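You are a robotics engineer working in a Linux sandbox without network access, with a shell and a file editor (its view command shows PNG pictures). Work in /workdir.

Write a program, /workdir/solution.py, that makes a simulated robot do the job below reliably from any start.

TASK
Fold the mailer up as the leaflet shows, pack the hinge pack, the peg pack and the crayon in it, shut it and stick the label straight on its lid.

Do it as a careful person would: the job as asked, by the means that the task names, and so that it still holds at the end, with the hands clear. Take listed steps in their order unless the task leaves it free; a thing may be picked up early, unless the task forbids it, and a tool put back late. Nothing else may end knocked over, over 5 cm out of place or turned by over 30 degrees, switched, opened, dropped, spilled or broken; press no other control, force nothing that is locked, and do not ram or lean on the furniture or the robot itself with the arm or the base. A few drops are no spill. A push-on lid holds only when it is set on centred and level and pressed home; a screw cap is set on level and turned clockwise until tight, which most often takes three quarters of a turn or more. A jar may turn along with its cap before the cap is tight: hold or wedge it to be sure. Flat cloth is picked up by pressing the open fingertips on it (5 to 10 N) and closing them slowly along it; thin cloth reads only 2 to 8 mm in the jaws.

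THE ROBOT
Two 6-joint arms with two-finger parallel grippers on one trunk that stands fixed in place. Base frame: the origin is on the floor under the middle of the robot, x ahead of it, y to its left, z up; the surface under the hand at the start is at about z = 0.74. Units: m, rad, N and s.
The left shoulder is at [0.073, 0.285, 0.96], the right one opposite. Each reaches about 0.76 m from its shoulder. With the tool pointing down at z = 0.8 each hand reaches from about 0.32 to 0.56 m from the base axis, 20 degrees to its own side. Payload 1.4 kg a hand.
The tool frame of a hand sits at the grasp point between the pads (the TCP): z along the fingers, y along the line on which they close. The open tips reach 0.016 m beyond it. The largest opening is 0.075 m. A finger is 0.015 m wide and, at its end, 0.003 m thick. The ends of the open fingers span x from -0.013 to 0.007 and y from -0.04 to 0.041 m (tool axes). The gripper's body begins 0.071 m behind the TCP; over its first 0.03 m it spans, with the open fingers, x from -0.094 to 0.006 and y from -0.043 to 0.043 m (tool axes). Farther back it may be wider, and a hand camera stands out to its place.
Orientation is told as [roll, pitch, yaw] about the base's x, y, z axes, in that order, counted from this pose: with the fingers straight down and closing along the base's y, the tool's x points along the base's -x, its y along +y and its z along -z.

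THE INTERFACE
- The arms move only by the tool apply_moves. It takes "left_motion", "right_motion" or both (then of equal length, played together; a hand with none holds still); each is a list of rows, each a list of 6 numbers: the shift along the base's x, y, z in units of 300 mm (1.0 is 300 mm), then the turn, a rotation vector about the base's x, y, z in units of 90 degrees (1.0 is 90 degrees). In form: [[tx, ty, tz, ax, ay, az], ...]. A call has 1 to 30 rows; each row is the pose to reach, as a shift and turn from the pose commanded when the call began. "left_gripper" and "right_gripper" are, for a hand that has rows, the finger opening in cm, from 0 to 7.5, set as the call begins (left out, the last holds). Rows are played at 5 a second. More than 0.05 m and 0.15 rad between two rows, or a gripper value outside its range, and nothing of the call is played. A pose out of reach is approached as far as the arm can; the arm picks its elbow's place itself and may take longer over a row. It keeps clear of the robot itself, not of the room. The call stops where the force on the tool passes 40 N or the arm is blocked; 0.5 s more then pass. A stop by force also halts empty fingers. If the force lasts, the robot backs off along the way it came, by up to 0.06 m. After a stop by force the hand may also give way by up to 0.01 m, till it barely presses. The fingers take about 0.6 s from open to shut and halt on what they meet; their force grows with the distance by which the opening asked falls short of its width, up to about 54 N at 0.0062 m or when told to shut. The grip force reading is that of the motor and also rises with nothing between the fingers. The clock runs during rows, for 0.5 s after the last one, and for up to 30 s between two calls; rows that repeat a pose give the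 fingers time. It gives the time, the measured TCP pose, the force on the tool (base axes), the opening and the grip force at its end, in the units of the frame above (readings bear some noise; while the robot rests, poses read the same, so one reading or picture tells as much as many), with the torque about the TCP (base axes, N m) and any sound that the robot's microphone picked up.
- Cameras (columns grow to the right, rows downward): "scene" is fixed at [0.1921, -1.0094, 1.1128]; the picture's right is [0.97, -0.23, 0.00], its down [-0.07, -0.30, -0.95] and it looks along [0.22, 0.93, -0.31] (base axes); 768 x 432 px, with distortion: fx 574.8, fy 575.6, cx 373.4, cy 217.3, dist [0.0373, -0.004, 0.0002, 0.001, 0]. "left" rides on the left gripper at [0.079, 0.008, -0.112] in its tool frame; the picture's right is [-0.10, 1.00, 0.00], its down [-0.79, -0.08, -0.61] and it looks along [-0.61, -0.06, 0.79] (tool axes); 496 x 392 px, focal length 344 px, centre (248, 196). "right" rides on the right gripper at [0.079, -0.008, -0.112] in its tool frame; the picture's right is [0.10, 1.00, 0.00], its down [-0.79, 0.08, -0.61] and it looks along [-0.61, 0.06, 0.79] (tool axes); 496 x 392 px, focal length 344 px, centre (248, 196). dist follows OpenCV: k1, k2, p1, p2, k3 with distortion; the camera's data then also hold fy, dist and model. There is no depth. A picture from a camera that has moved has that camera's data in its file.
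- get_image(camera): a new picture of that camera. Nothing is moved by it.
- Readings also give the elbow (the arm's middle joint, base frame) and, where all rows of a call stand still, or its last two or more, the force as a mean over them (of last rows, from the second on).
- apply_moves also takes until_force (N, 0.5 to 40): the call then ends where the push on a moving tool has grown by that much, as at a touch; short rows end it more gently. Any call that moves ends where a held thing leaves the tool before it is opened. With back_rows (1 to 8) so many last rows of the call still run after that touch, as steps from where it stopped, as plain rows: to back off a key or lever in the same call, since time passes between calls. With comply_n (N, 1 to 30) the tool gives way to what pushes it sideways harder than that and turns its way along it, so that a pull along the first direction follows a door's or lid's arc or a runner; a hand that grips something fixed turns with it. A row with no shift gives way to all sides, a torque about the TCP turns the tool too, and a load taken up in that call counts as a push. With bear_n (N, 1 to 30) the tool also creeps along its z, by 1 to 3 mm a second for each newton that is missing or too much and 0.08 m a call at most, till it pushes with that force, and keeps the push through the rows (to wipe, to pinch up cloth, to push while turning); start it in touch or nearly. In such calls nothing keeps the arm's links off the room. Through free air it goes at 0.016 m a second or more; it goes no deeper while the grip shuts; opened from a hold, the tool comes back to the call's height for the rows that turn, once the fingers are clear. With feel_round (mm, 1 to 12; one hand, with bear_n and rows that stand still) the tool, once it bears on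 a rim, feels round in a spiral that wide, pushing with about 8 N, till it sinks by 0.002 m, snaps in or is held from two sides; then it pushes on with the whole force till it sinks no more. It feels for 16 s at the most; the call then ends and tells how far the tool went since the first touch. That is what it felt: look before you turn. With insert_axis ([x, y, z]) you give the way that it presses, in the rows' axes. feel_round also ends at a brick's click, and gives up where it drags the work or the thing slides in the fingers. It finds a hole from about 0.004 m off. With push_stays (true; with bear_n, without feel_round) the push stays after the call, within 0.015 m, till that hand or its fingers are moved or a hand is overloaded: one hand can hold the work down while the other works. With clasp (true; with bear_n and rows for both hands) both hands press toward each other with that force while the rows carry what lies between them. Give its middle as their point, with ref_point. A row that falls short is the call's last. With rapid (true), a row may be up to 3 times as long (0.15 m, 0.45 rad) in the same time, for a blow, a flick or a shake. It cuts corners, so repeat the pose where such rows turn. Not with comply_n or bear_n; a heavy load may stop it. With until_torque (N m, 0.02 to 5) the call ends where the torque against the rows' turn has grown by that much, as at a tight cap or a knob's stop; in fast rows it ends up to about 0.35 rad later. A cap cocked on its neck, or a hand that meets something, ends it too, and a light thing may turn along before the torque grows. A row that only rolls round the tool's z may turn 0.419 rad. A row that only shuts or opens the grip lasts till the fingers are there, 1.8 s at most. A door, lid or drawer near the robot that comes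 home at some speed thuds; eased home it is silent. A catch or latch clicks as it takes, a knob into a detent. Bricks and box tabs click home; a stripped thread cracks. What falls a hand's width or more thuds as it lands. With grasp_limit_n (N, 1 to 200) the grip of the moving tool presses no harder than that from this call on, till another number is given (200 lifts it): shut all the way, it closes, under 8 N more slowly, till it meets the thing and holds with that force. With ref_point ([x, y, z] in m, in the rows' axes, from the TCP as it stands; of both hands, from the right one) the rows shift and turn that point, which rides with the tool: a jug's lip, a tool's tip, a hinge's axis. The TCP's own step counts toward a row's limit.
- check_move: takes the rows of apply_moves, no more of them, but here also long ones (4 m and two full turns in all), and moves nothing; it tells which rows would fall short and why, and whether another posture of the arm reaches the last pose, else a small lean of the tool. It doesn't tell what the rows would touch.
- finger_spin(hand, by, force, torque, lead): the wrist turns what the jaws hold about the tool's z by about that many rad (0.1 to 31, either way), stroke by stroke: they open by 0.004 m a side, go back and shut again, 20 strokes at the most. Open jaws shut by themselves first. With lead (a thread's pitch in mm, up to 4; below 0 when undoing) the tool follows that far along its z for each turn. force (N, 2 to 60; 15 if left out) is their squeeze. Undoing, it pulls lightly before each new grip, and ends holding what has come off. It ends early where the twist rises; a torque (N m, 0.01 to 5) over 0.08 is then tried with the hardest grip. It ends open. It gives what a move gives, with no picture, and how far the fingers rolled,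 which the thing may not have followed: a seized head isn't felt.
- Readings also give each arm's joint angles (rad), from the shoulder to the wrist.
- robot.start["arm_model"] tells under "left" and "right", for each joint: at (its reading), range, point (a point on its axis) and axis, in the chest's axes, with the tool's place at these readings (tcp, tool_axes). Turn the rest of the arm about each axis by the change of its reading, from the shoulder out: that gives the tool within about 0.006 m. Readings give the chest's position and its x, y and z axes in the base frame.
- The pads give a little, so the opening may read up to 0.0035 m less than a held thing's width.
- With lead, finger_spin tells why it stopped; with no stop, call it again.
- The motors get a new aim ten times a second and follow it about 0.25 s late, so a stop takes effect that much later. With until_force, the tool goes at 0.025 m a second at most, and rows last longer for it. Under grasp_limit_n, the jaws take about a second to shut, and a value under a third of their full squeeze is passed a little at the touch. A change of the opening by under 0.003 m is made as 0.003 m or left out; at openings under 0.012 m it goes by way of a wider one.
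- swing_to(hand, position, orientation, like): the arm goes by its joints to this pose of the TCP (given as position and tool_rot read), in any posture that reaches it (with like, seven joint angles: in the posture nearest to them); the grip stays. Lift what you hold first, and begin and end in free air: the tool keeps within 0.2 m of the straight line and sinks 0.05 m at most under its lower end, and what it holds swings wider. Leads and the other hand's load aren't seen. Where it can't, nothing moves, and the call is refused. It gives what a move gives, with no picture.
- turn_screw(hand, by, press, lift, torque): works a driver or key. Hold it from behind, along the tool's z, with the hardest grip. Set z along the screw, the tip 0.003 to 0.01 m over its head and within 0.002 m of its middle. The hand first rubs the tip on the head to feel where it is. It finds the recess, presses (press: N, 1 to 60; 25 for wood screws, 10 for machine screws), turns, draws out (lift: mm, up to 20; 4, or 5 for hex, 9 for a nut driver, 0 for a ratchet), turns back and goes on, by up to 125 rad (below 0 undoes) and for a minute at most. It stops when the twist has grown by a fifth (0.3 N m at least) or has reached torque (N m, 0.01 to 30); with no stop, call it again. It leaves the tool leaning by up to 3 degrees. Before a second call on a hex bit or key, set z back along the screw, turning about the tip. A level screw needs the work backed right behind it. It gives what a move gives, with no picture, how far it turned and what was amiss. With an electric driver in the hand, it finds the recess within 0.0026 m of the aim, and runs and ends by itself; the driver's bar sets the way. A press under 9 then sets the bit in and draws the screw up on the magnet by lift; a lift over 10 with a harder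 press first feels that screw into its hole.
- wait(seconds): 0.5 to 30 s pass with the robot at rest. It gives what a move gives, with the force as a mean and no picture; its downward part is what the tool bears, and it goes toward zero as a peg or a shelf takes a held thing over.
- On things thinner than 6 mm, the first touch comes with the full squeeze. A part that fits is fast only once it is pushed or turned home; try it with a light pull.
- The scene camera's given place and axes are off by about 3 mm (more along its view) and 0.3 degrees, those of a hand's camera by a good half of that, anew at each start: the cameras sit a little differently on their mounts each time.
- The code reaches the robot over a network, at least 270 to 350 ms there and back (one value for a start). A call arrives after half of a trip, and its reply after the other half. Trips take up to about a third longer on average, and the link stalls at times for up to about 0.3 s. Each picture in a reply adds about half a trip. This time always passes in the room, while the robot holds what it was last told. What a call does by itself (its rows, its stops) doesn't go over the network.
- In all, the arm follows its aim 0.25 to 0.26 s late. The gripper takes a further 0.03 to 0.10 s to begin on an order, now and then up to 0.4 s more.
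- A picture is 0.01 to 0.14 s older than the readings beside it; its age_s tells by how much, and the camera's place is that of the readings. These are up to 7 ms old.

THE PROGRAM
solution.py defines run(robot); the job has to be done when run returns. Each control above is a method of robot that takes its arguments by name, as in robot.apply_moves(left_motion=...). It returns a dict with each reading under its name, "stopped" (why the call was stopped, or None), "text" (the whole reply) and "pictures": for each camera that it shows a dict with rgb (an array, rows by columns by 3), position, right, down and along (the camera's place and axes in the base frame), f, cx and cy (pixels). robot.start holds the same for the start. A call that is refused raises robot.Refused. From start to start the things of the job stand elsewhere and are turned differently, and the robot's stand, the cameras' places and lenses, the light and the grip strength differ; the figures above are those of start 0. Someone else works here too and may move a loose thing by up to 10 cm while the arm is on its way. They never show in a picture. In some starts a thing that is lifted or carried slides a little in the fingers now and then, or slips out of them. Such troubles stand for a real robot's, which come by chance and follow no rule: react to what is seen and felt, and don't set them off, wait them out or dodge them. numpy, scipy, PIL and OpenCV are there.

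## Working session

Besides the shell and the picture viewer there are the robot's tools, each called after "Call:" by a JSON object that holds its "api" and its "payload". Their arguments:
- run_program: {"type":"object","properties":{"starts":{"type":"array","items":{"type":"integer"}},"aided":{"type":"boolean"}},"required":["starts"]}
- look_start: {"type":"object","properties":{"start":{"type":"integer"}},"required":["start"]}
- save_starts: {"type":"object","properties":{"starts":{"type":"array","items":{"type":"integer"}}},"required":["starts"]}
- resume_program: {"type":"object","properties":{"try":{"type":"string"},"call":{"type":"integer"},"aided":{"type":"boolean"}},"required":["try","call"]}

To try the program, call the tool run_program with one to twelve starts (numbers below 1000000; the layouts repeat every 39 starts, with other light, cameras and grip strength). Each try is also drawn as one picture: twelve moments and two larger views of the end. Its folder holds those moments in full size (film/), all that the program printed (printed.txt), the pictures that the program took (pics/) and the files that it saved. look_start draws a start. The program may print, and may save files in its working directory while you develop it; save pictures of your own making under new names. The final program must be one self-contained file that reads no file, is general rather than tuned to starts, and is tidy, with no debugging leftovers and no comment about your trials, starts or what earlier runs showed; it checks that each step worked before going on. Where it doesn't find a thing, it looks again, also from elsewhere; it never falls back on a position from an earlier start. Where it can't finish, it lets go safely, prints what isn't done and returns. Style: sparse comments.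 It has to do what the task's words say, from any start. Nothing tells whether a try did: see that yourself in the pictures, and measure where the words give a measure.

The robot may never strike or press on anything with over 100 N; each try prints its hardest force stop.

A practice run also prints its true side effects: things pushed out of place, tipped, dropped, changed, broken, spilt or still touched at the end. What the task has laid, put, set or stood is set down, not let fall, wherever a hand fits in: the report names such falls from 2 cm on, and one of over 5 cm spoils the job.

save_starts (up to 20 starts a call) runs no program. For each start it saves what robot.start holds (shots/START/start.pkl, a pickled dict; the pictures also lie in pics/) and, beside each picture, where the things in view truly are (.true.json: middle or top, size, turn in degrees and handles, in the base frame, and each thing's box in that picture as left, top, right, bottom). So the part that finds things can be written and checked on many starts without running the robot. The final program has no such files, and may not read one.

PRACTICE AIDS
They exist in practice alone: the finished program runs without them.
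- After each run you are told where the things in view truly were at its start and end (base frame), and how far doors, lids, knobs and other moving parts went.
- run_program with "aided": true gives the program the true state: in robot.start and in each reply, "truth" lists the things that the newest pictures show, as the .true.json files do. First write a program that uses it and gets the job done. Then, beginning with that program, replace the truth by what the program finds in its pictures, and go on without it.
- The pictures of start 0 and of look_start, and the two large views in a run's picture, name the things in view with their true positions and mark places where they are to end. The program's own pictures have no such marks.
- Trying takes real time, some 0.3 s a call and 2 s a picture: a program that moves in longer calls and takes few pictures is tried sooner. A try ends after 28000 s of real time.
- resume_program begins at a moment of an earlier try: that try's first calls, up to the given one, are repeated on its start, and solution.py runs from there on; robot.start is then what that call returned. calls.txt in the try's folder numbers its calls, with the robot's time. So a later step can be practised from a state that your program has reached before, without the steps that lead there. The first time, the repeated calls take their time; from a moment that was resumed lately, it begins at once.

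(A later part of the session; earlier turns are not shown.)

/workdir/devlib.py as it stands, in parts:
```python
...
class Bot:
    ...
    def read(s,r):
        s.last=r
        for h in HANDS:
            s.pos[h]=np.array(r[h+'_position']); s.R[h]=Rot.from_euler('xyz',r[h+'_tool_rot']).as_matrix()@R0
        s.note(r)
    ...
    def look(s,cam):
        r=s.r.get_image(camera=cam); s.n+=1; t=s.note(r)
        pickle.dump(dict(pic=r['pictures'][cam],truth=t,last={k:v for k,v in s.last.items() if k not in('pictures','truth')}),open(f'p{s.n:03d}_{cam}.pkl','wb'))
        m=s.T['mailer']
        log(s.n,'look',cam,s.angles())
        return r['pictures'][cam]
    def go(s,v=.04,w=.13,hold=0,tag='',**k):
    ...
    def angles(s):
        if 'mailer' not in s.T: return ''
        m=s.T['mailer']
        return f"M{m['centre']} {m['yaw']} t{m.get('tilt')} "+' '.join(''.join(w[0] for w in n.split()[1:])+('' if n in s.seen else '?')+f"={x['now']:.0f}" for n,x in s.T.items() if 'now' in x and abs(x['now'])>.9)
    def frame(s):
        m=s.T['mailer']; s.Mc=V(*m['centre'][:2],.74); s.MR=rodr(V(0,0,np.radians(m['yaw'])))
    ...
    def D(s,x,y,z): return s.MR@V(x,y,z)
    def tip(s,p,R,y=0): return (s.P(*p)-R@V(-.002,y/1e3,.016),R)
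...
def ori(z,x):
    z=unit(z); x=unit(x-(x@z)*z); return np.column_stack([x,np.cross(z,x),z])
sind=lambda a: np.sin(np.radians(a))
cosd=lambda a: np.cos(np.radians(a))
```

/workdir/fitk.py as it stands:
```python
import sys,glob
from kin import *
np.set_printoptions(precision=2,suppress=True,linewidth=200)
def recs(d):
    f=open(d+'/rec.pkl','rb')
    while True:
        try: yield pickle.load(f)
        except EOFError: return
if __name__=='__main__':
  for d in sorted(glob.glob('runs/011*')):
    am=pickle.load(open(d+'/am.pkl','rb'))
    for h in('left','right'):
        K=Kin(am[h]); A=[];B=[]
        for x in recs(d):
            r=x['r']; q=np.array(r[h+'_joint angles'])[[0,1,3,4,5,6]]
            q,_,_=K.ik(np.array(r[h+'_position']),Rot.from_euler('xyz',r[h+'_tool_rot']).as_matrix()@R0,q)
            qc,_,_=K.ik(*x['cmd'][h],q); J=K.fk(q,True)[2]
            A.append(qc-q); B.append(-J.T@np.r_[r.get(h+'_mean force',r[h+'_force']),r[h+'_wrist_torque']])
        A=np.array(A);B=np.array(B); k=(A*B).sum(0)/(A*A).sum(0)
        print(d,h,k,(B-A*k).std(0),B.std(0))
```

View /workdir/runs/009_start36/film.png

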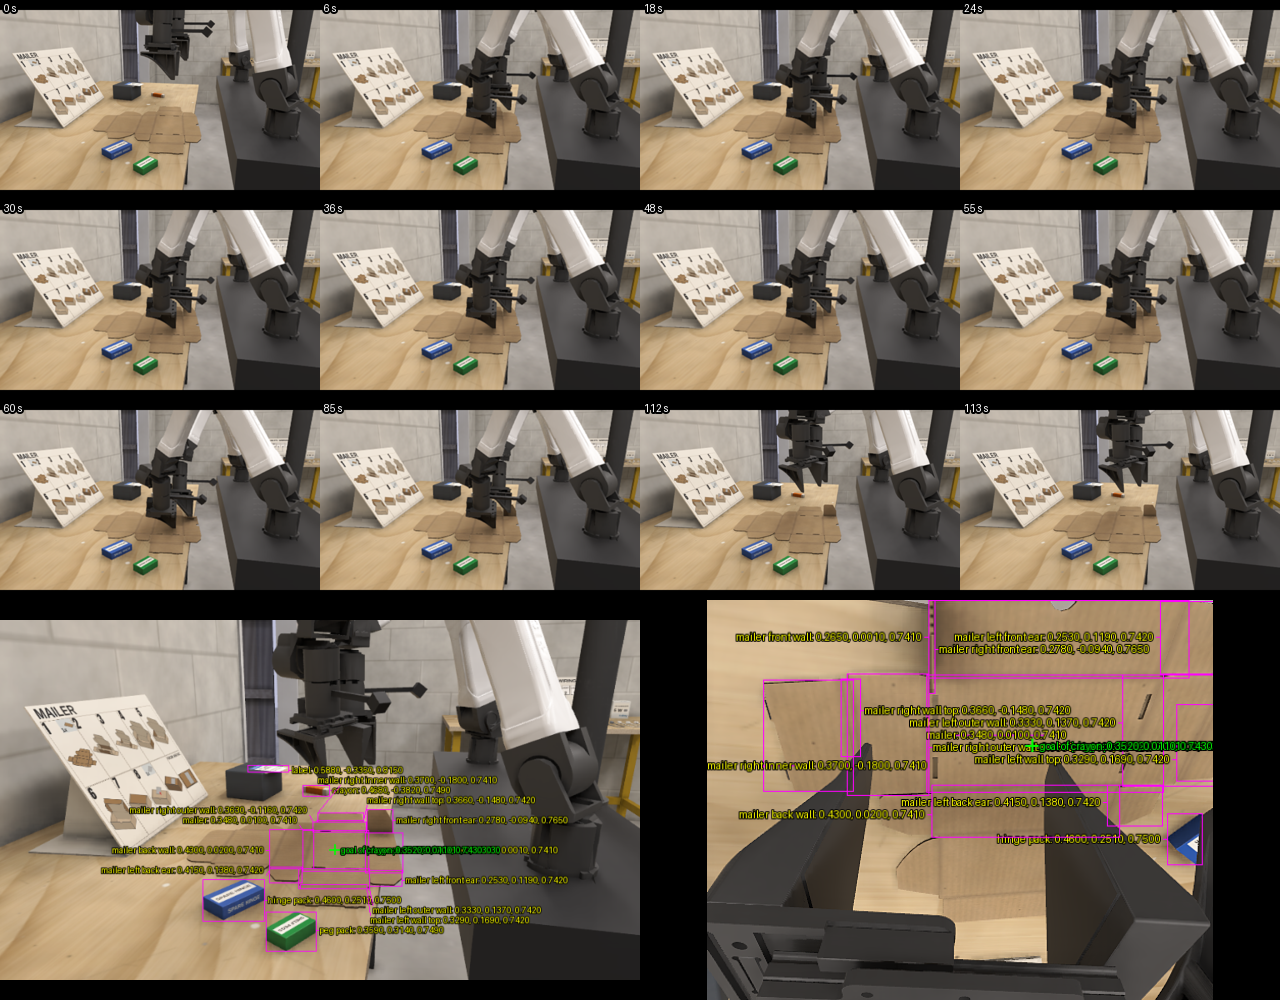

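```bash
cd /workdir && cat > solution.py <<'EOF'
import sys; sys.path.insert(0,'/workdir')
from devlib import *
def run(robot):
    b=Bot(robot); b.frame()
    RL=ori(b.D(.35,0,-1),b.D(0,-1,0))
    b.go(left=b.tip((-40,-40,60),RL),left_gripper=0,right_gripper=7.5,right=b.tip((156,-78,60),RL))
    b.go(left=b.tip((-40,-40,-18),RL),v=.015)
    ang=lambda: b.T['mailer right front ear']['now']
    tp=lambda p: b.tip(p,RR,-37.5)
    def arc(a,r=33): return tp((95+r*cosd(a)+3*sind(a),-78,1.5+r*sind(a)-3*cosd(a)))
    out=[]
    for tilt,pre in ((4,22),(0,22),(8,26)):
        RR=ori(b.D(-sind(tilt),0,-cosd(tilt)),b.D(0,-1,0))
        b.go(right=[tp((154,-78,30))])
        b.go(right=tp((154,-78,-2)),v=.01); b.look('right')
        b.go(right=tp((140-pre,-78,-1)),v=.005,tag='push')
        b.go(right=[tp((95+49*cosd(a)-4-pre,-78,6+49*sind(a))) for a in (10,20,30,40,50)],v=.004,tag='up')
        out.append(f'lift {tilt} {ang():.0f}')
        if ang()>30: break
    RR=ori(b.D(-sind(20),0,-cosd(20)),b.D(0,-1,0))
    b.go(right=[tp((150,-78,45)),tp((158,-78,10))],v=.01); out.append(f'>{ang():.0f}')
    b.go(right=tp((132,-78,5)),v=.005,tag='under'); b.look('right')
    for top,w in ((115,0),(115,1),(115,1),(115,2),(115,4)):
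        b.go(right=[arc(a,33) for a in range(15,top+1,10)]+[arc(top,33)],tag=f'arc{top}')
        t=time.time()
        for i in range(w): b.read(robot.wait(seconds=20))
        a1=ang()
        b.go(right=[arc(a,33) for a in range(top,9,-15)]+[arc(10,33)],tag='back'); out.append(f'{w*20}s({time.time()-t:.0f}) {a1:.0f}>{ang():.0f}')
    # unfold
    b.go(right=[tp((150,-78,80)),tp((60,-78,80)),tp((60,-78,35))])
    for a in (60,40,20,0):
        b.go(right=[tp((95+33*cosd(x)-3*sind(x),-78,3+33*sind(x)+3*cosd(x))) for x in range(100,a-1,-10)]); a1=ang()
        b.go(right=[tp((95+33*cosd(x)-3*sind(x),-78,3+33*sind(x)+3*cosd(x))) for x in range(a,111,10)]); out.append(f'un {a1:.0f}>{ang():.0f}')
    print(*out,sep=', ')
EOF
```

```text
(no output)
```

Call:
{"api": "run_program", "payload": {"starts": [16], "aided": true}}

```text
start 16: the program ran to its end; ended at 240 s after 37 calls; force stops 0; side effects: sp box is still touched; picture: runs/012_start16/film.png
truly, at the start (base frame, m): mailer middle [0.315, -0.03, 0.741], turned -87.0 degrees; hinge pack middle [0.414, 0.279, 0.75], turned -88.0 degrees; mailer inside top [0.319, -0.03, 0.743], turned -87.0 degrees; peg pack middle [0.301, 0.314, 0.749], turned -92.0 degrees; crayon middle [0.527, -0.201, 0.749], turned -146.0 degrees; label middle [0.365, -0.317, 0.815], turned -120.0 degrees; mailer right outer wall middle [0.322, -0.157, 0.741], turned to -0.0 degrees (shut 90.0, open 0.0); mailer right wall top middle [0.324, -0.19, 0.741], turned to 0.0 degrees (shut 90.0, open 0.0); mailer right front ear middle [0.24, -0.153, 0.741], turned to -0.0 degrees (shut 90.0, open 0.0); mailer left wall top middle [0.307, 0.13, 0.741], turned to 0.0 degrees (shut 90.0, open 0.0); mailer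 left outer wall middle [0.308, 0.097, 0.741], turned to -0.0 degrees (shut 90.0, open 0.0); mailer right inner wall middle [0.325, -0.221, 0.741], turned to 0.0 degrees (shut 90.0, open 0.0); mailer right back ear middle [0.403, -0.144, 0.741], turned to 0.0 degrees (shut 90.0, open 0.0); mailer left inner wall middle [0.305, 0.161, 0.741], turned to 0.0 degrees (shut 90.0, open 0.0); mailer left back ear middle [0.39, 0.093, 0.741], turned to 0.0 degrees (shut 90.0, open 0.0); mailer front wall middle [0.233, -0.034, 0.741], turned to -0.0 degrees (shut 90.0, open 0.0)
truly, at the end (base frame, m): mailer middle [0.315, -0.035, 0.741], turned -88.0 degrees; hinge pack middle [0.414, 0.279, 0.75], turned -88.0 degrees; mailer inside top [0.319, -0.035, 0.743], turned -88.0 degrees; peg pack middle [0.301, 0.314, 0.749], turned -92.0 degrees; crayon middle [0.527, -0.201, 0.749], turned -146.0 degrees; label middle [0.365, -0.317, 0.815], turned -120.0 degrees; mailer front wall middle [0.232, -0.038, 0.741], turned to 0.0 degrees (shut 90.0, open 0.0); mailer right front ear middle [0.238, -0.154, 0.753], turned to 29.2 degrees (shut 90.0, open 0.0); mailer left front ear middle [0.229, 0.08, 0.742], turned to 0.0 degrees (shut 90.0, open 0.0); mailer left outer wall middle [0.31, 0.092, 0.742], turned to 0.0 degrees (shut 90.0, open 0.0); mailer left wall top middle [0.309, 0.125, 0.742], turned to -0.0 degrees (shut 90.0, open 0.0); mailer right outer wall middle [0.32, -0.162, 0.742], turned to 0.0 degrees (shut 90.0, open 0.0); mailer back wall middle [0.398, -0.032, 0.741], turned to -0.0 degrees (shut 90.0, open 0.0); mailer left back ear middle [0.392, 0.087, 0.742], turned to 0.0 degrees (shut 90.0, open 0.0); mailer right wall top middle [0.322, -0.195, 0.742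], turned to -0.0 degrees (shut 90.0, open 0.0); mailer left inner wall middle [0.307, 0.156, 0.742], turned to -0.0 degrees (shut 90.0, open 0.0)
truly, parts that move: mailer right outer wall turns from 90 (shut) to 0 (open) degrees: -0 at the start, -0 to -0 on the way, 0 at the end; mailer right wall top turns from 90 (shut) to 0 (open) degrees: 0 at the start, 0 to 0 on the way, -0 at the end; mailer right front ear turns from 90 (shut) to 0 (open) degrees: -0 at the start, -0 to 104.2 on the way, 29.2 at the end; mailer left wall top turns from 90 (shut) to 0 (open) degrees: 0 at the start, 0 to 0 on the way, -0 at the end; mailer left outer wall turns from 90 (shut) to 0 (open) degrees: -0 at the start, -0 to -0 on the way, 0 at the end; mailer right inner wall turns from 90 (shut) to 0 (open) degrees: 0 at the start, 0 to 0 on the way, 0 at the end; mailer right back ear turns from 90 (shut) to 0 (open) degrees: 0 at the start, 0 to 0 on the way, 0 at the end; mailer left inner wall turns from 90 (shut) to 0 (open) degrees: 0 at the start, 0 to 0 on the way, -0 at the end
lift 4 54, >25, 0s(7) 97>49, 20s(46) 100>59, 20s(52) 102>60, 40s(115) 103>61, 80s(262) 104>61, un 60>60, un 45>49, un 30>48, un 10>29
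```

```bash
cd /workdir
mkdir -p src && cat > src/a_base.py <<'EOF'
"""Folds a roll-end mailer, packs it, shuts it and labels it. Lengths are in mm, angles in degrees."""
import cv2
import numpy as np
from scipy import ndimage
from scipy.spatial.transform import Rotation

HANDS = ('left', 'right')
HAND = {-1: 'left', 1: 'right'}
EX, EY, EZ = np.eye(3)
TOOL_DOWN = np.diag([-1., 1., -1.])
JOINTS = [0, 1, 3, 4, 5, 6]
JOINT_STIFFNESS = np.array([68., 72., 80., 14., 15., 9.]) * 1e3
TIP = np.array([2., 0., 16.])


class Trouble(Exception):
    """A step could not be done."""


def vec(*a):
    return np.array(a, float)


def unit(v):
    v = np.asarray(v, float)
    return v / np.linalg.norm(v)


def sin(a):
    return np.sin(np.radians(a))


def cos(a):
    return np.cos(np.radians(a))


def wrap(a, period=360):
    return (a + period / 2) % period - period / 2


def expm(v):
    return cv2.Rodrigues(np.asarray(v, float))[0]


def logm(R):
    return Rotation.from_matrix(R).as_rotvec()


def turn(axis, degrees):
    return expm(unit(axis) * np.radians(degrees))


def tool_axes(lean, camera):
    """Tool axes for a hand that rises from its tips along `lean`, with its camera toward `camera`."""
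    z = -unit(lean)
    x = unit(camera - np.dot(camera, z) * z)
    return np.column_stack([x, np.cross(z, x), z])


class Arm:
    """Kinematics, compliance and latest readings of one arm."""

    def __init__(self, model, chest):
        self.zero = np.array(model['at'])[JOINTS]
        self.limits = np.array(model['range'])[JOINTS]
        self.points = np.array(model['point'])[JOINTS] * 1e3 + chest
        self.axes = np.array([unit(model['axis'][j]) for j in JOINTS])
        self.tcp = np.array(model['tcp']) * 1e3 + chest
        self.tool = Rotation.from_matrix(np.array(model['tool_axes']).T).as_matrix()
        self.q = self.zero.copy()

    def forward(self, q):
        R, t, points, axes = np.eye(3), np.zeros(3), [], []
        for point, axis, angle in zip(self.points, self.axes, q - self.zero):
            points.append(R @ point + t)
            axes.append(R @ axis)
            Q = expm(axis * angle)
            t = t + R @ (point - Q @ point)
            R = R @ Q
        p = R @ self.tcp + t
        return p, R @ self.tool, np.vstack([np.cross(axes, p - np.array(points)).T, np.array(axes).T])

    def inverse(self, p, R):
        """Joint angles for a pose, and how far (rad) they stay inside their limits; below 0 if out of reach."""
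        q = vec(np.arctan2(p[1] - self.points[0, 1], p[0] - self.points[0, 0]), .4, 1.5, 1., 1.57, 0.)
        scale = vec(1, 1, 1, 200, 200, 200)
        for _ in range(40):
            p1, R1, J = self.forward(q)
            error = np.r_[p - p1, logm(R @ R1.T)] * scale
            if error @ error < .01:
                return q, min((q - self.limits[:, 0]).min(), (self.limits[:, 1] - q).min())
            J = J * scale[:, None]
            step = J.T @ np.linalg.solve(J @ J.T + 10 * np.eye(6), error)
            q = q + step * min(1, .4 / abs(step).max())
        return q, -1.

    def loaded(self, p, R, force, point):
        """The command under which the soft arm rests at (p, R) while it pushes with `force` at `point`."""
        q, _ = self.inverse(p, R)
        p0, R0, J = self.forward(q)
        p1, R1, _ = self.forward(q + J.T @ np.r_[force, np.cross(point - p, force)] / JOINT_STIFFNESS)
        return p + p1 - p0, R1 @ R0.T @ R

    @property
    def tip(self):
        return self.p + self.R @ TIP


class Rig:
    """Absolute moves on top of the robot's relative rows."""

    def __init__(self, robot):
        self.robot = robot
        chest = np.array(robot.start['chest position']) * 1e3
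        self.arm = {h: Arm(robot.start['arm_model'][h], chest) for h in HANDS}
        self.read(robot.start)
        for arm in self.arm.values():
            arm.aim = (arm.p, arm.R)

    def read(self, reply):
        self.reply = reply
        for h, arm in self.arm.items():
            arm.p = np.array(reply[h + '_position']) * 1e3
            arm.R = Rotation.from_euler('xyz', reply[h + '_tool_rot']).as_matrix() @ TOOL_DOWN
            arm.q = np.array(reply[h + '_joint angles'])[JOINTS]
            arm.force = np.array(reply[h + '_force'])
            arm.width = reply[h + '_gripper_width'] * 1e3

    def move(self, paths, step=40., spin=8., rest=0, grip=None, **options):
        """Plays one list of poses per hand, in step with each other. Returns False if the move fell short."""
        paths = {h: p if isinstance(p, list) else [p] for h, p in paths.items()}
        for h, opening in (grip or {}).items():
            paths.setdefault(h, [self.arm[h].aim])
            options[h + '_gripper'] = float(opening) / 10
        rows = {h: [self.arm[h].aim] for h in paths}
        for i in range(max(map(len, paths.values()))):
            legs = {}
            for h, path in paths.items():
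                (p0, R0), (p1, R1) = rows[h][-1], path[min(i, len(path) - 1)]
                legs[h] = (p0, R0, p1 - p0, logm(R1 @ R0.T))
            n = int(max(max(np.linalg.norm(d) / step, np.degrees(np.linalg.norm(w)) / spin)
                        for _, _, d, w in legs.values()) - 1e-3) + 1
            for h, (p0, R0, d, w) in legs.items():
                rows[h] += [(p0 + d * k / n, expm(w * k / n) @ R0) for k in range(1, n + 1)]
        rows = {h: r[1:] + r[-1:] * rest for h, r in rows.items()}
        for first in range(0, len(next(iter(rows.values()))), 30):
            for h in rows:
                p0, R0 = self.arm[h].aim
                part = rows[h][first:first + 30]
                options[h + '_motion'] = [np.r_[(p - p0) / 300, logm(R @ R0.T) / (np.pi / 2)].tolist()
                                          for p, R in part]
                self.arm[h].aim = part[-1]
            self.read(self.robot.apply_moves(**options))
            if self.reply['stopped'] or any('reach' in key or 'short' in key for key in self.reply):
                for h in rows:
                    self.arm[h].aim = (self.arm[h].p, self.arm[h].R)
                return False
        return True

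    def wait(self, seconds):
        self.read(self.robot.wait(seconds=seconds))
EOF
cat > src/b_model.py <<'EOF'


# The blank lies in the box frame: origin on the table under the middle of the base, x to the right, y toward the lid.
CARD = 3.
BASE_X, BASE_Y = 98.3, 54.1
WALL = 57.4
EAR_X, EAR = 94.9, 49.1
TOP_X, INNER_X, EDGE_X = 156.4, 163.1, 219.5
LID_X, LID_Y, TUCK_Y, END_Y = 87., 112.1, 216.8, 268.


def make_panels():
    """name -> (parent, point on the crease, axis about which it folds up, outline)"""
    def box(x0, x1, y0, y1):
        return [(x0, y0), (x1, y0), (x1, y1), (x0, y1)]

    def both(half):
        return half + [(-x, y) for x, y in half[::-1]]

    panels = {
        'base': (None, (0, 0), EX, box(-BASE_X, BASE_X, -BASE_Y, BASE_Y)),
        'front': ('base', (0, -BASE_Y), -EX, box(-EAR_X, EAR_X, -BASE_Y - WALL, -BASE_Y)),
        'back': ('base', (0, BASE_Y), EX, box(-EAR_X, EAR_X, BASE_Y, LID_Y)),
        'lid': ('back', (0, LID_Y), EX, box(-LID_X, LID_X, LID_Y, TUCK_Y)),
        'tuck': ('lid', (0, TUCK_Y), EX, both([(82, TUCK_Y), (82, 248), (76, 262), (62, END_Y)])),
    }
    for s in (-1, 1):
        def side(parent, x, outline):
            return parent, (s * x, 0), -s * EY, [(s * u, v) for u, v in outline]
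        ear = [(EAR_X, 57), (144, 60), (144, 94), (120, 108), (EAR_X, 110)]
        panels['outer', s] = side('base', BASE_X, box(BASE_X, TOP_X, -55.5, 55.5))
        panels['top', s] = side(('outer', s), TOP_X, box(TOP_X, INNER_X, -52, 52))
        panels['inner', s] = side(('top', s), INNER_X, [(INNER_X, -52), (EDGE_X, -49), (EDGE_X, 49), (INNER_X, 52)])
        panels['front ear', s] = side('front', EAR_X, [(x, -y) for x, y in ear])
        panels['back ear', s] = side('back', EAR_X, ear)
        panels['wing', s] = side('lid', LID_X, [(LID_X, 114), (110, 122), (125, 140), (135.5, 160), (135.5, 192),
                                                (LID_X, 208)])
    return panels


PANELS = make_panels()


def fold(angles):
    """name -> (R, t): what carries each panel from the flat blank to its folded place."""
    placed = {None: (np.eye(3), np.zeros(3))}
    for name, (parent, (x, y), axis, _) in PANELS.items():
        R, t = placed[parent]
        Q, pivot = turn(axis, angles.get(name, 0.)), vec(x, y, CARD / 2)
        placed[name] = (R @ Q, t + R @ (pivot - Q @ pivot))
    del placed[None]
    return placed
EOF
grep -rh "reach" runs/*/calls.txt runs/*/log.txt | head -5 | cut -c1-600; python3 -c "
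import pickle;S=pickle.load(open('shots/36/start.pkl','rb'));print([k for k in S]);print(S['chest position'],S['arm_model']['left']['at'],S['arm_model']['left']['range'],S['arm_model']['right']['at'])"; head -c 1500 runs/012_start16/calls.txt
```

```text
['stopped', 'text', 't', 'left_position', 'left_tool_rot', 'left_force', 'left_wrist_torque', 'left_gripper_width', 'left_grasp_force', 'left_joint angles', 'left_elbow', 'right_position', 'right_tool_rot', 'right_force', 'right_wrist_torque', 'right_gripper_width', 'right_grasp_force', 'right_joint angles', 'right_elbow', 'chest position', 'chest axes', 'pictures', 'arm_model']
[0.0001, -0.0002, 0.96] [0.5606, 0.31189, 0.0, 1.56085, 1.26624, 1.57743, 0.56095] [[-2.58309, 3.01942], [-1.53589, 2.05949], [0.0, 0.0], [0.03491, 3.05433], [-1.53589, 1.53589], [0.03491, 3.10669], [-2.05949, 2.05949]] [0.49829, 0.20019, 0.0, 1.58441, 1.35315, 1.56573, 0.49899]
1 1.9 s apply_moves
2 3.9 s apply_moves
3 5.7 s apply_moves
4 7.3 s apply_moves
5 7.8 s get_image
6 10.3 s apply_moves
7 14.4 s apply_moves
8 17.4 s apply_moves
9 19.4 s apply_moves
10 19.8 s get_image
11 23.2 s apply_moves
12 25.8 s apply_moves
13 29.1 s apply_moves
14 50.0 s wait
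15 52.6 s apply_moves
16 55.9 s apply_moves
17 76.7 s wait
18 79.4 s apply_moves
19 82.6 s apply_moves
20 103.5 s wait
21 124.3 s wait
22 127.0 s apply_moves
23 130.3 s apply_moves
24 151.3 s wait
25 172.2 s wait
26 193.1 s wait
27 213.9 s wait
28 216.6 s apply_moves
29 218.8 s apply_moves
30 220.7 s apply_moves
31 222.8 s apply_moves
32 225.1 s apply_moves
33 227.5 s apply_moves
34 230.2 s apply_moves
35 233.0 s apply_moves
36 236.1 s apply_moves
37 239.4 s apply_moves
```

```bash
cd /workdir && grep -rhi "reach" runs/00[345]*/printed.txt runs/*/log.txt 2>/dev/null | head -3 | cut -c1-900; python3 - <<'EOF'
import glob,pickle
from fitk import recs
keys=set()
for d in glob.glob('runs/*'):
    try:
        for x in recs(d): 
            for k in x['r']:
                if k not in keys: keys.add(k); print(k,':',str(x['r'][k])[:150])
    except FileNotFoundError: pass
EOF
```

```text
right hand out of reach, approached as far as the arm can: row 1 (row 1: joint 4 at its end (1 is at the shoulder); short by 0.023 m and 0.017 rad)
[] ['right hand out of reach, approached as far as the arm can', "right joints allow a turn about the tool's z of"]
right hand out of reach, approached as far as the arm can: row 1 (row 1: joint 4 at its end (1 is at the shoulder); short by 0.016 m and 0.105 rad)
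stopped : None
t : 1.7
left_position : [0.3949, 0.0678, 0.8175]
left_tool_rot : [0.004, 0.0, 0.0]
left_force : [-3.6, 1.7, 0.3]
left_wrist_torque : [0.03, 0.01, -0.04]
left_gripper_width : 0.0
left_grasp_force : 44.4
left_joint angles : [0.552, 0.794, 0.0, 1.372, 0.979, 1.574, 0.552]
left_elbow : [0.237, 0.191, 1.1449]
right_position : [0.407, -0.1195, 0.819]
right_tool_rot : [0.005, -0.178, 0.0]
right_force : [-1.7, -1.6, 0.7]
right_wrist_torque : [0.04, -0.02, -0.02]
right_gripper_width : 0.0
right_grasp_force : 44.0
right_joint angles : [0.461, 0.59, 0.0, 1.698, 0.691, 1.644, 0.456]
right_elbow : [0.2089, -0.2259, 1.179]
left joints allow a turn about the tool's z of : [2.618, -1.396]
right joints allow a turn about the tool's z of : [1.571, -2.618]
chest position : [-0.0, 0.0, 0.9599]
chest axes : [[1.0, 0.0, 0.0], [0.0, 1.0, 0.0], [0.0, 0.0, 1.0]]
truth : [{'name': 'mailer', 'centre': [0.401, -0.025, 0.741], 'size': [0.196, 0.108, 0.003], 'yaw': -102.0, 'tilt': 0, 'foot_top_z': [0.74, 0.743]}, {'name': 
left_mean force : [-0.88, 0.63, 5.96]
right_mean force : [-2.04, -0.61, 6.16]
```

```bash
cd /workdir && cat > dev.py <<'EOF'
# development hooks: exec'd after the src parts
import os, pickle, time, glob
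np.set_printoptions(precision=1, suppress=True, linewidth=220)
SHORT = {'front wall':'front','back wall':'back','lid':'lid','tuck flap':'tuck','outer wall':'outer','wall top':'top','inner wall':'inner','lid wing':'wing','front ear':'front ear','back ear':'back ear'}
def tname(n):
    w = n.split()[1:]
    if w[0] in HANDS: return (SHORT[' '.join(w[1:])], -1 if w[0]=='left' else 1)
    return SHORT[' '.join(w)]
def abbr(k): return k[0].upper() if isinstance(k,str) else ''.join(w[0] for w in k[0].split())+'LR'[k[1]>0]
class Spy:
    """wraps the robot: logs, keeps truth"""
    def __init__(s, robot, n=0):
        s.r=robot; s.start=robot.start; s.Refused=robot.Refused; s.n=n; s.T={}; s.seen=[]; s.tag=''; s.job=None
        s.f=open('log.txt','a'); s.rec=open('rec.pkl','ab'); s.note(robot.start); s.t0=time.time()
    def log(s,*a): print(*a,file=s.f,flush=True)
    def note(s,r):
        t=r.get('truth') or []
        if isinstance(t,dict): t=t['things']
        s.seen=[x['name'] for x in t]
        for x in t: s.T[x['name']]=x
    def angles(s): return {tname(n):x['now'] for n,x in s.T.items() if n.startswith('mailer') and 'now' in x}
    def box(s):
        m=s.T['mailer']; return turn(EZ,m['yaw']),vec(m['centre'][0]*1e3,m['centre'][1]*1e3,740)
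    def state(s):
        if 'mailer' not in s.T: return ''
        m=s.T['mailer']
        return ('' if 'mailer' in s.seen else '?')+f"M{m['centre'][0]*1e3:.0f},{m['centre'][1]*1e3:.0f},{m['yaw']:.0f}"+(f"t{m['tilt']}" if m.get('tilt') else '')+' '+' '.join(abbr(tname(n))+('' if n in s.seen else '?')+f"={x['now']:.0f}" for n,x in s.T.items() if n.startswith('mailer') and 'now' in x and abs(x['now'])>1.9)
    def __getattr__(s,name):
        f=getattr(s.r,name)
        def call(**k):
            r=f(**k); s.n+=1; s.note(r); j=s.job
            d=dict(n=s.n,name=name,tag=s.tag,T=dict(s.T),seen=s.seen,r={x:y for x,y in r.items() if x not in('pictures','text','truth')})
            if j is not None: d['aim']={h:a.aim for h,a in j.rig.arm.items()}; d['box']=(j.R,j.t)
            if name=='get_image':
                pickle.dump(dict(d,pic=r['pictures'][k['camera']],last={x:y for x,y in j.rig.reply.items() if x not in('pictures','text','truth')}),open(f"p{s.n:03d}_{k['camera']}.pkl",'wb'))
                s.log(s.n,'img',k['camera'],s.state())
            else:
                out=[]
                for h in HANDS:
                    if h+'_motion' not in k or j is None: continue
                    R=Rotation.from_euler('xyz',r[h+'_tool_rot']).as_matrix()@TOOL_DOWN; p=np.array(r[h+'_position'])*1e3
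                    a=j.rig.arm[h].aim; I=lambda v:','.join(f'{x:.0f}' for x in v)
                    out.append(f"{h[0].upper()}({I(j.R.T@(p+R@TIP-j.t))}) d({I(j.R.T@(p+R@TIP-a[0]-a[1]@TIP))}) F({I(j.R.T@r[h+'_force'])}) g{r[h+'_gripper_width']*1e3:.0f}")
                extra=[f'{x}: {r[x]}'[:160] for x in r if x not in KNOWN and 'allow' not in x and 'mean' not in x]
                s.log(s.n,s.tag,f"t{r['t']:.0f}",*out,(r['stopped'] or '')[:90],*extra,s.state())
                pickle.dump(d,s.rec); s.rec.flush()
            s.tag=''
            return r
        return call
KNOWN={'stopped','text','t','chest position','chest axes','pictures','truth','arm_model'}|{h+'_'+x for h in HANDS for x in('position','tool_rot','force','wrist_torque','gripper_width','grasp_force','joint angles','elbow')}
def save(job,name):
    spy=job.rig.robot; rig=job.rig
    d={k:v for k,v in job.__dict__.items() if k!='rig'}
    pickle.dump(dict(job=d,arms={h:a.__dict__ for h,a in rig.arm.items()},n=spy.n,T=spy.T,start={k:v for k,v in spy.start.items() if k in('arm_model','chest position')}),open(f'ck_{name}.pkl','wb'))
    spy.log(f'== {name} at call {spy.n}, real {time.time()-spy.t0:.0f}s')
def begin(robot,cls,run=None,name=None):
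    if run is None:
        spy=Spy(robot); job=cls(spy); spy.job=job; return job
    c=pickle.load(open(f'/workdir/runs/{run}/ck_{name}.pkl','rb'))
    spy=Spy(robot,c['n']); spy.start=dict(robot.start,**c['start']); spy.T=dict(c['T'],**spy.T)
    job=cls(spy); spy.job=job; job.__dict__.update(c['job'])
    for h,a in job.rig.arm.items(): a.__dict__.update(c['arms'][h])
    return job

# ---- hand geometry, for the dry run and the viewer
FINGER=np.array([(7,16),(-3,16),(-13,3),(-40,-24),(-60,-40),(-90,-55),(-94,-71),(6,-71)],float)
def thick(z): return np.interp(z,[-71,-65,-5,16],[27,27,6,3])
def boxpts(x0,x1,y0,y1,z0,z1): return np.array([(x,y,z) for x in(x0,x1) for y in(y0,y1) for z in(z0,z1)],float)
def hand_parts(w):
    parts={}
    for sg in(-1,1):
        for nm,idx in (('tip',[0,1,2,-1]),('fin',None)):
            F=np.array([(7,16),(-3,16),(-13,3),(-21,-5),(7,-5)],float) if nm=='tip' else np.array([(7,-5),(-21,-5),(-40,-24),(-60,-40),(-60,-71),(6,-71)],float)
            parts[nm+'-+'[sg>0]]=np.array([(x,sg*min(w/2+t,43),z) for x,z in F for t in(0,thick(z))])
    parts['body']=boxpts(-94,6,-43,43,-101,-60)
    parts['motor']=boxpts(-72,-15,-29,29,-190,-90); parts['wrist']=boxpts(-125,-60,-29,29,-200,-140)
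    parts['boom']=boxpts(-15,80,-6,6,-128,-116); parts['cam']=boxpts(74,104,-20,20,-136,-106)
    return parts
def hull_dist(A,B):
    from scipy.optimize import nnls
    M=(A[:,None]-B[None]).reshape(-1,3); W=1e4
    x,_=nnls(np.vstack([M.T,np.full(len(M),W)]),np.r_[0,0,0,W],maxiter=2000); return np.linalg.norm(M.T@x)
def panel_pts(angles,R,t):
    return {k:(np.c_[np.array(PANELS[k][3],float),np.full(len(PANELS[k][3]),1.5)]@Q.T+u)@R.T+t for k,(Q,u) in fold(angles).items()}
def world_parts(p,R,w): return {k:v@R.T+p for k,v in hand_parts(w).items()}
def near(A,B,lim):
    ca,cb=A.mean(0),B.mean(0)
    if np.linalg.norm(ca-cb)>np.linalg.norm(A-ca,axis=1).max()+np.linalg.norm(B-cb,axis=1).max()+lim: return 99
    return hull_dist(A,B)
PLATFORM=boxpts(-200,160,-450,450,865,925)
def clearance(hands,angles,R,t,lim=8):
    H={h:world_parts(*x) for h,x in hands.items()}; P=panel_pts(angles,R,t); out={}
    for h in H:
        for k,A in H[h].items():
            if A[:,2].min()-740<lim and k[:3] not in('tip',): out[f'{h[0]}.{k}/table']=A[:,2].min()-740
            d=near(A,PLATFORM,20)
            if d<20: out[f'{h[0]}.{k}/platform']=d
            for n,B in P.items():
                if k[:3] in('tip','fin') and B[:,2].max()<745: continue
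                d=near(A,B,lim)-1.5
                if d<lim: out[f'{h[0]}.{k}/{abbr(n)}']=d
    if len(H)==2:
        for k,A in H['left'].items():
            for k2,B in H['right'].items():
                d=near(A,B,20)
                if d<20: out[f'l.{k}/r.{k2}']=d
    return out
def draw(hands,angles,R,t,views=((0,0),(90,0),(0,90)),size=300,scale=.55,title=''):
    from scipy.spatial import ConvexHull
    faces=[(v,(110,160,205) if isinstance(k,str) else (130,190,225)) for k,v in panel_pts(angles,R,t).items()]
    for h,x in hands.items():
        for k,A in world_parts(*x).items():
            c=ConvexHull(A,qhull_options='QJ')
            for sx,e in zip(c.simplices,c.equations): faces.append((A[sx],tuple(int(v*(.65+.35*abs(e[:3]@unit([.3,.5,.8])))) for v in((220,110,110) if h=='left' else (110,190,110)))))
    ims=[]
    for az,el in views:
        Q=R@turn(EZ,az); fwd=Q@vec(0,cos(el),-sin(el)); right=Q@EX; up=np.cross(right,fwd)
        im=np.full((size,size,3),255,np.uint8); c0=t+R@vec(0,20,0 if el>60 else 110)
        for v,col in sorted(faces,key=lambda f:-(f[0]@fwd).mean()+(1e4*-1 if f[0][:,2].max()<744 and el>0 else 0)):
            uv=np.round((np.c_[(v-c0)@right,-(v-c0)@up]*scale+size/2)*8).astype(np.int32)
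            cv2.fillPoly(im,[uv],col,cv2.LINE_AA,3)
            if len(v)>3: cv2.polylines(im,[uv],True,(0,0,90),1,cv2.LINE_AA,3)
        ims.append(im)
    im=np.hstack(ims); cv2.putText(im,title,(3,12),0,.45,(0,0,0),1); return im
class Fake:
    class Refused(Exception): pass
    def __init__(s,start,c=(345,0,-90)):
        S=pickle.load(open(f'/workdir/shots/{start}/start.pkl','rb')); s.start=S; s.t=0
        s.arm={h:Arm(S['arm_model'][h],vec(0,0,960)) for h in HANDS}
        s.pose={h:(np.array(S[h+'_position'])*1e3,Rotation.from_euler('xyz',S[h+'_tool_rot']).as_matrix()@TOOL_DOWN) for h in HANDS}
        s.w={h:75. for h in HANDS}; s.R=turn(EZ,c[2]); s.c=vec(c[0],c[1],740); s.angles={}; s.tag=''; s.ims=[]; s.n=0; s.check=True; s.Tt={}
    def log(s,*a): print(*a)
    def box(s): return s.R,s.c
    def hands(s): return {h:(*s.pose[h],s.w[h]) for h in HANDS}
    def reply(s):
        r=dict(s.start,t=s.t); del r['arm_model']
        for h in HANDS:
            p,R=s.pose[h]; r[h+'_position']=p/1e3; r[h+'_tool_rot']=Rotation.from_matrix(R@TOOL_DOWN).as_euler('xyz'); r[h+'_gripper_width']=s.w[h]/1e3
        return r
    def apply_moves(s,**k):
        p0=dict(s.pose); worst={}; marg={}; s.n+=1
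        for h in HANDS: s.w[h]=k.get(h+'_gripper',s.w[h]/10)*10
        N=len(k.get('left_motion') or k['right_motion'])
        for i in range(N):
            for h in HANDS:
                if h+'_motion' not in k: continue
                row=np.array(k[h+'_motion'][i]); s.pose[h]=(p0[h][0]+row[:3]*300,expm(row[3:]*np.pi/2)@p0[h][1])
                marg[h]=min(marg.get(h,9),s.arm[h].inverse(*s.pose[h])[1])
            if s.check:
                for x,d in clearance(s.hands(),s.angles,s.R,s.c).items(): worst[x]=min(worst.get(x,99),d)
        s.t+=N*.2+.85
        print(s.n,s.tag,f't{s.t:.0f}',' '.join(f'{h[0]}:{np.degrees(m):.0f}' for h,m in marg.items()),' '.join(f'{x}={d:.0f}' for x,d in worst.items())); s.tag=''
        return s.reply()
    def wait(s,seconds): s.t+=seconds; return s.reply()
    def get_image(s,camera): return dict(pictures={camera:None})
    def snap(s,title='',**k): s.ims.append(draw(s.hands(),s.angles,s.R,s.c,title=title,**k))
def sheet(ims,out,cols=2):
    ims=list(ims)
    while len(ims)%cols: ims.append(np.full_like(ims[0],255))
    cv2.imwrite(out,np.vstack([np.hstack(ims[i:i+cols]) for i in range(0,len(ims),cols)]))
EOF
cat > load.py <<'EOF'
import glob as _g
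def load(ns, parts='abcdefgh'):
    for f in sorted(_g.glob('/workdir/src/*.py')):
        if f.split('/')[-1][0] in parts: exec(compile(open(f).read(), f, 'exec'), ns)
    exec(compile(open('/workdir/dev.py').read(), 'dev.py', 'exec'), ns)
EOF
cat > show.py <<'EOF'
# show.py run out n1 n2 ... : draw measured hands and true panels at those calls
import sys; from load import load; load(globals(),'ab')
d=sorted(glob.glob(f'/workdir/runs/{sys.argv[1]}*'))[0]; want=list(map(int,sys.argv[3:])); f=open(d+'/rec.pkl','rb'); ims=[]
while True:
    try: x=pickle.load(f)
    except EOFError: break
    if x['n'] not in want: continue
    r=x['r']; m=x['T']['mailer']
    hands={h:(np.array(r[h+'_position'])*1e3,Rotation.from_euler('xyz',r[h+'_tool_rot']).as_matrix()@TOOL_DOWN,r[h+'_gripper_width']*1e3) for h in HANDS}
    A={tname(n):v['now'] for n,v in x['T'].items() if n.startswith('mailer') and 'now' in v}
    R,t=turn(EZ,m['yaw']),vec(m['centre'][0]*1e3,m['centre'][1]*1e3,740)
    ims.append(draw(hands,A,R,t,title=f"{x['n']} {x['tag']}",size=280,scale=.7)); print(x['n'],{k:round(v) for k,v in clearance(hands,A,R,t,4).items()})
sheet(ims,sys.argv[2])
EOF
```

```text
(no output)
```

```bash
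cd /workdir && cat > src/d_fold.py <<'EOF'


class Stance:
    """One hand's attitude at the box. x counts outward on that hand's own side."""

    def __init__(self, job, side, lean, camera, jaw=(0, 0, 0)):
        self.hand = HAND[side]
        self.arm = job.rig.arm[self.hand]
        self.axes, self.origin = job.R * vec(side, 1, 1), job.t
        self.R = tool_axes(self.axes @ lean, self.axes @ camera)
        across = self.R[:, 1] * np.sign(self.R[:, 1] @ self.axes @ jaw)
        self.reach = TIP + self.R.T @ across * np.linalg.norm(jaw)

    def __call__(self, x, y, z, force=None, back=0):
        """The pose with the fingertip at (x, y, z), pushing with `force`, or drawn `back` along the fingers."""
        tip = self.origin + self.axes @ vec(x, y, z) - back * self.R[:, 2]
        p = tip - self.R @ self.reach
        return (p, self.R) if force is None else self.arm.loaded(p, self.R, self.axes @ force, tip)

    def where(self):
        return self.axes.T @ (self.arm.p + self.arm.R @ self.reach - self.origin)


class Folding:
    def __init__(self, robot):
        self.rig = Rig(robot)
        self.R, self.t = np.eye(3), np.zeros(3)
        self.angles = {}

    def stance(self, side, lean, camera=-EY, jaw=(0, 0, 0)):
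        return Stance(self, side, vec(*lean), vec(*camera), vec(*jaw))

    def go(self, tag='', grip=None, **paths):
        options = {k: paths.pop(k) for k in list(paths) if k not in HANDS}
        self.rig.robot.tag = tag
        return self.rig.move(paths, grip=grip, **options)

    def run(self, stance, path, tag='', grip=None, **options):
        self.rig.robot.tag = tag
        return self.rig.move({stance.hand: path}, grip=None if grip is None else {stance.hand: grip}, **options)

    def hold(self, stance, x, y, force=25):
        self.run(stance, [stance(x, y, 12), stance(x, y, 2), stance(x, y, CARD, (0, 0, -force))], 'hold', step=15)

    def let_go(self, stance, rise=40):
        x, y, z = stance.where()
        return [stance(x, y, z + 2), stance(x, y, z + rise)]

    def pry(self, stance, edge, inward, length, push=7.):
        """Lands a pad beside a flap's edge and presses on it; returns the path that lifts the flap by friction."""
        start = edge - 13 * inward
        self.run(stance, [stance(*start[:2], 12), stance(*start[:2], -5)], 'land', step=12, rest=1)
        table = max(stance.where()[2], -4)
        self.run(stance, [stance(*start[:2], table - 2), stance(*edge[:2], table, inward * push - 2.5 * EZ)], 'press', step=6, rest=1)
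        path = []
        for a, share in ((6, 1), (15, 1), (25, .8), (35, .5)):
            point = edge + inward * length * (1 - cos(a)) + EZ * (table + length * sin(a))
            path.append(stance(*point, share * push * (inward * cos(a / 2) - EZ * sin(a / 2)) + EZ))
        return path

    def front_wall(self):
        holder = self.stance(-1, (.5, 0, 1))
        pusher = self.stance(1, (.2, -.08, 1), EX, (0, -22.5, 0))
        self.go('over', left=holder(30, 25, 50), right=pusher(30, -125, 50), grip={'left': 0, 'right': 45})
        self.hold(holder, 30, 25)
        path = self.pry(pusher, vec(30, -BASE_Y - WALL, 0), EY, WALL)
        self.run(pusher, path, 'lift', step=5)
        path = []
        for a, r in ((55, 48), (75, 40), (95, 38), (115, 38), (135, 38), (150, 38), (162, 38)):
            pusher = self.stance(1, (np.interp(a, (40, 130), (.2, .7)), -.08, 1), EX, (0, -22.5, 0))
            n = vec(0, sin(a), cos(a))
            path.append(pusher(30, -BASE_Y - r * cos(a), 2 + r * sin(a), 3 * n))
        self.run(pusher, path, 'fold', step=10, rest=5)
        self.run(pusher, [pusher(30, -35, 40), pusher(30, -60, 80)], 'off', step=15)
        self.run(holder, self.let_go(holder, 80), 'up')
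EOF
cat > exp.py <<'EOF'
class Exp(Folding):
    def sync(s):
        s.R,s.t=s.rig.robot.box()
    def peek(s,*cams):
        for c in cams: s.rig.robot.get_image(camera=c)
        s.sync()
def script(j):
    j.sync()
    j.front_wall()
    j.peek('right','left','scene')
EOF
cat > solution.py <<'EOF'
import sys; sys.path.insert(0,'/workdir')
from load import load; load(globals())
exec(open('/workdir/exp.py').read())
def run(robot):
    import shutil; shutil.copytree('/workdir/src','src'); shutil.copy('/workdir/exp.py','exp.py')
    j=begin(robot,Exp,*globals().get('RESUME',()))
    script(j)
EOF
cat > dry.py <<'EOF'
import sys; from load import load; load(globals())
exec(open('exp.py').read())
def save(*a): pass
f=Fake(36,eval(sys.argv[1]) if len(sys.argv)>1 else (345,0,-90)); j=Exp(f); j.dry=True; script(j)
if f.ims: sheet(f.ims,'v/a.png')
EOF
time python3 dry.py
```

```text
1 over t3 l:19 r:15 
2 hold t6 l:62 l.cam/r.body=18 l.fin-/table=-47 l.fin+/table=-49 l.body/table=-12 l.body/oL=-1 l.body/beL=-1 l.body/B=-1
3 land t9 r:50 l.fin-/table=-47 l.fin+/table=-49 l.body/table=-12 l.body/B=-1 l.body/oL=-1 l.body/beL=-1
4 press t11 r:50 l.fin-/table=-47 l.fin+/table=-49 l.body/table=-12 l.body/B=-1 l.body/oL=-1 l.body/beL=-1
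5 lift t14 r:53 l.fin-/table=-47 l.fin+/table=-49 l.body/table=-12 l.body/B=-1 l.body/oL=-1 l.body/beL=-1
6 fold t19 r:49 l.fin-/table=-47 l.fin+/table=-49 l.body/table=-12 l.body/B=-1 l.body/oL=-1 l.body/beL=-1
7 off t21 r:46 l.fin-/table=-47 l.fin+/table=-49 l.body/table=-12 l.body/B=-1 l.body/oL=-1 l.body/beL=-1
8 up t23 l:53 l.fin-/table=-46 l.fin+/table=-48 l.body/table=-14 l.body/B=4 l.body/oL=-1 l.body/tL=-1 l.body/iL=-1 l.body/beL=-1
real	0m3.565s
user	0m2.199s
sys	0m0.261s
```

```bash
cd /workdir && cat > dry.py <<'EOF'
import sys; from load import load; load(globals())
exec(open('exp.py').read())
def save(*a): pass
_l=Arm.loaded
def loaded(s,p,R,F,pt):
    m=s.inverse(*_l(s,p,R,F,pt))[1]
    if m<.1: print('   loaded margin',np.degrees(m).round())
    return p,R
Arm.loaded=loaded
f=Fake(36,eval(sys.argv[1]) if len(sys.argv)>1 else (345,0,-90)); j=Exp(f); j.dry=True; script(j)
if f.ims: sheet(f.ims,'v/a.png')
EOF
python3 dry.py; cat > lg <<'EOF'
#!/bin/bash
# lg run [from line] [cols]
for d in /workdir/runs/$1*; do echo $d; tail -n +${2:-1} $d/log.txt | cut -c1-${3:-220}; done
EOF
```

```text
1 over t3 l:19 r:15 
2 hold t5 l:62 l.cam/r.body=18
3 land t7 r:50 l.cam/r.body=17
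4 press t9 r:50 
5 lift t12 r:52 l.cam/r.body=17
6 fold t16 r:49 
7 off t19 r:46 
8 up t20 l:54 
```

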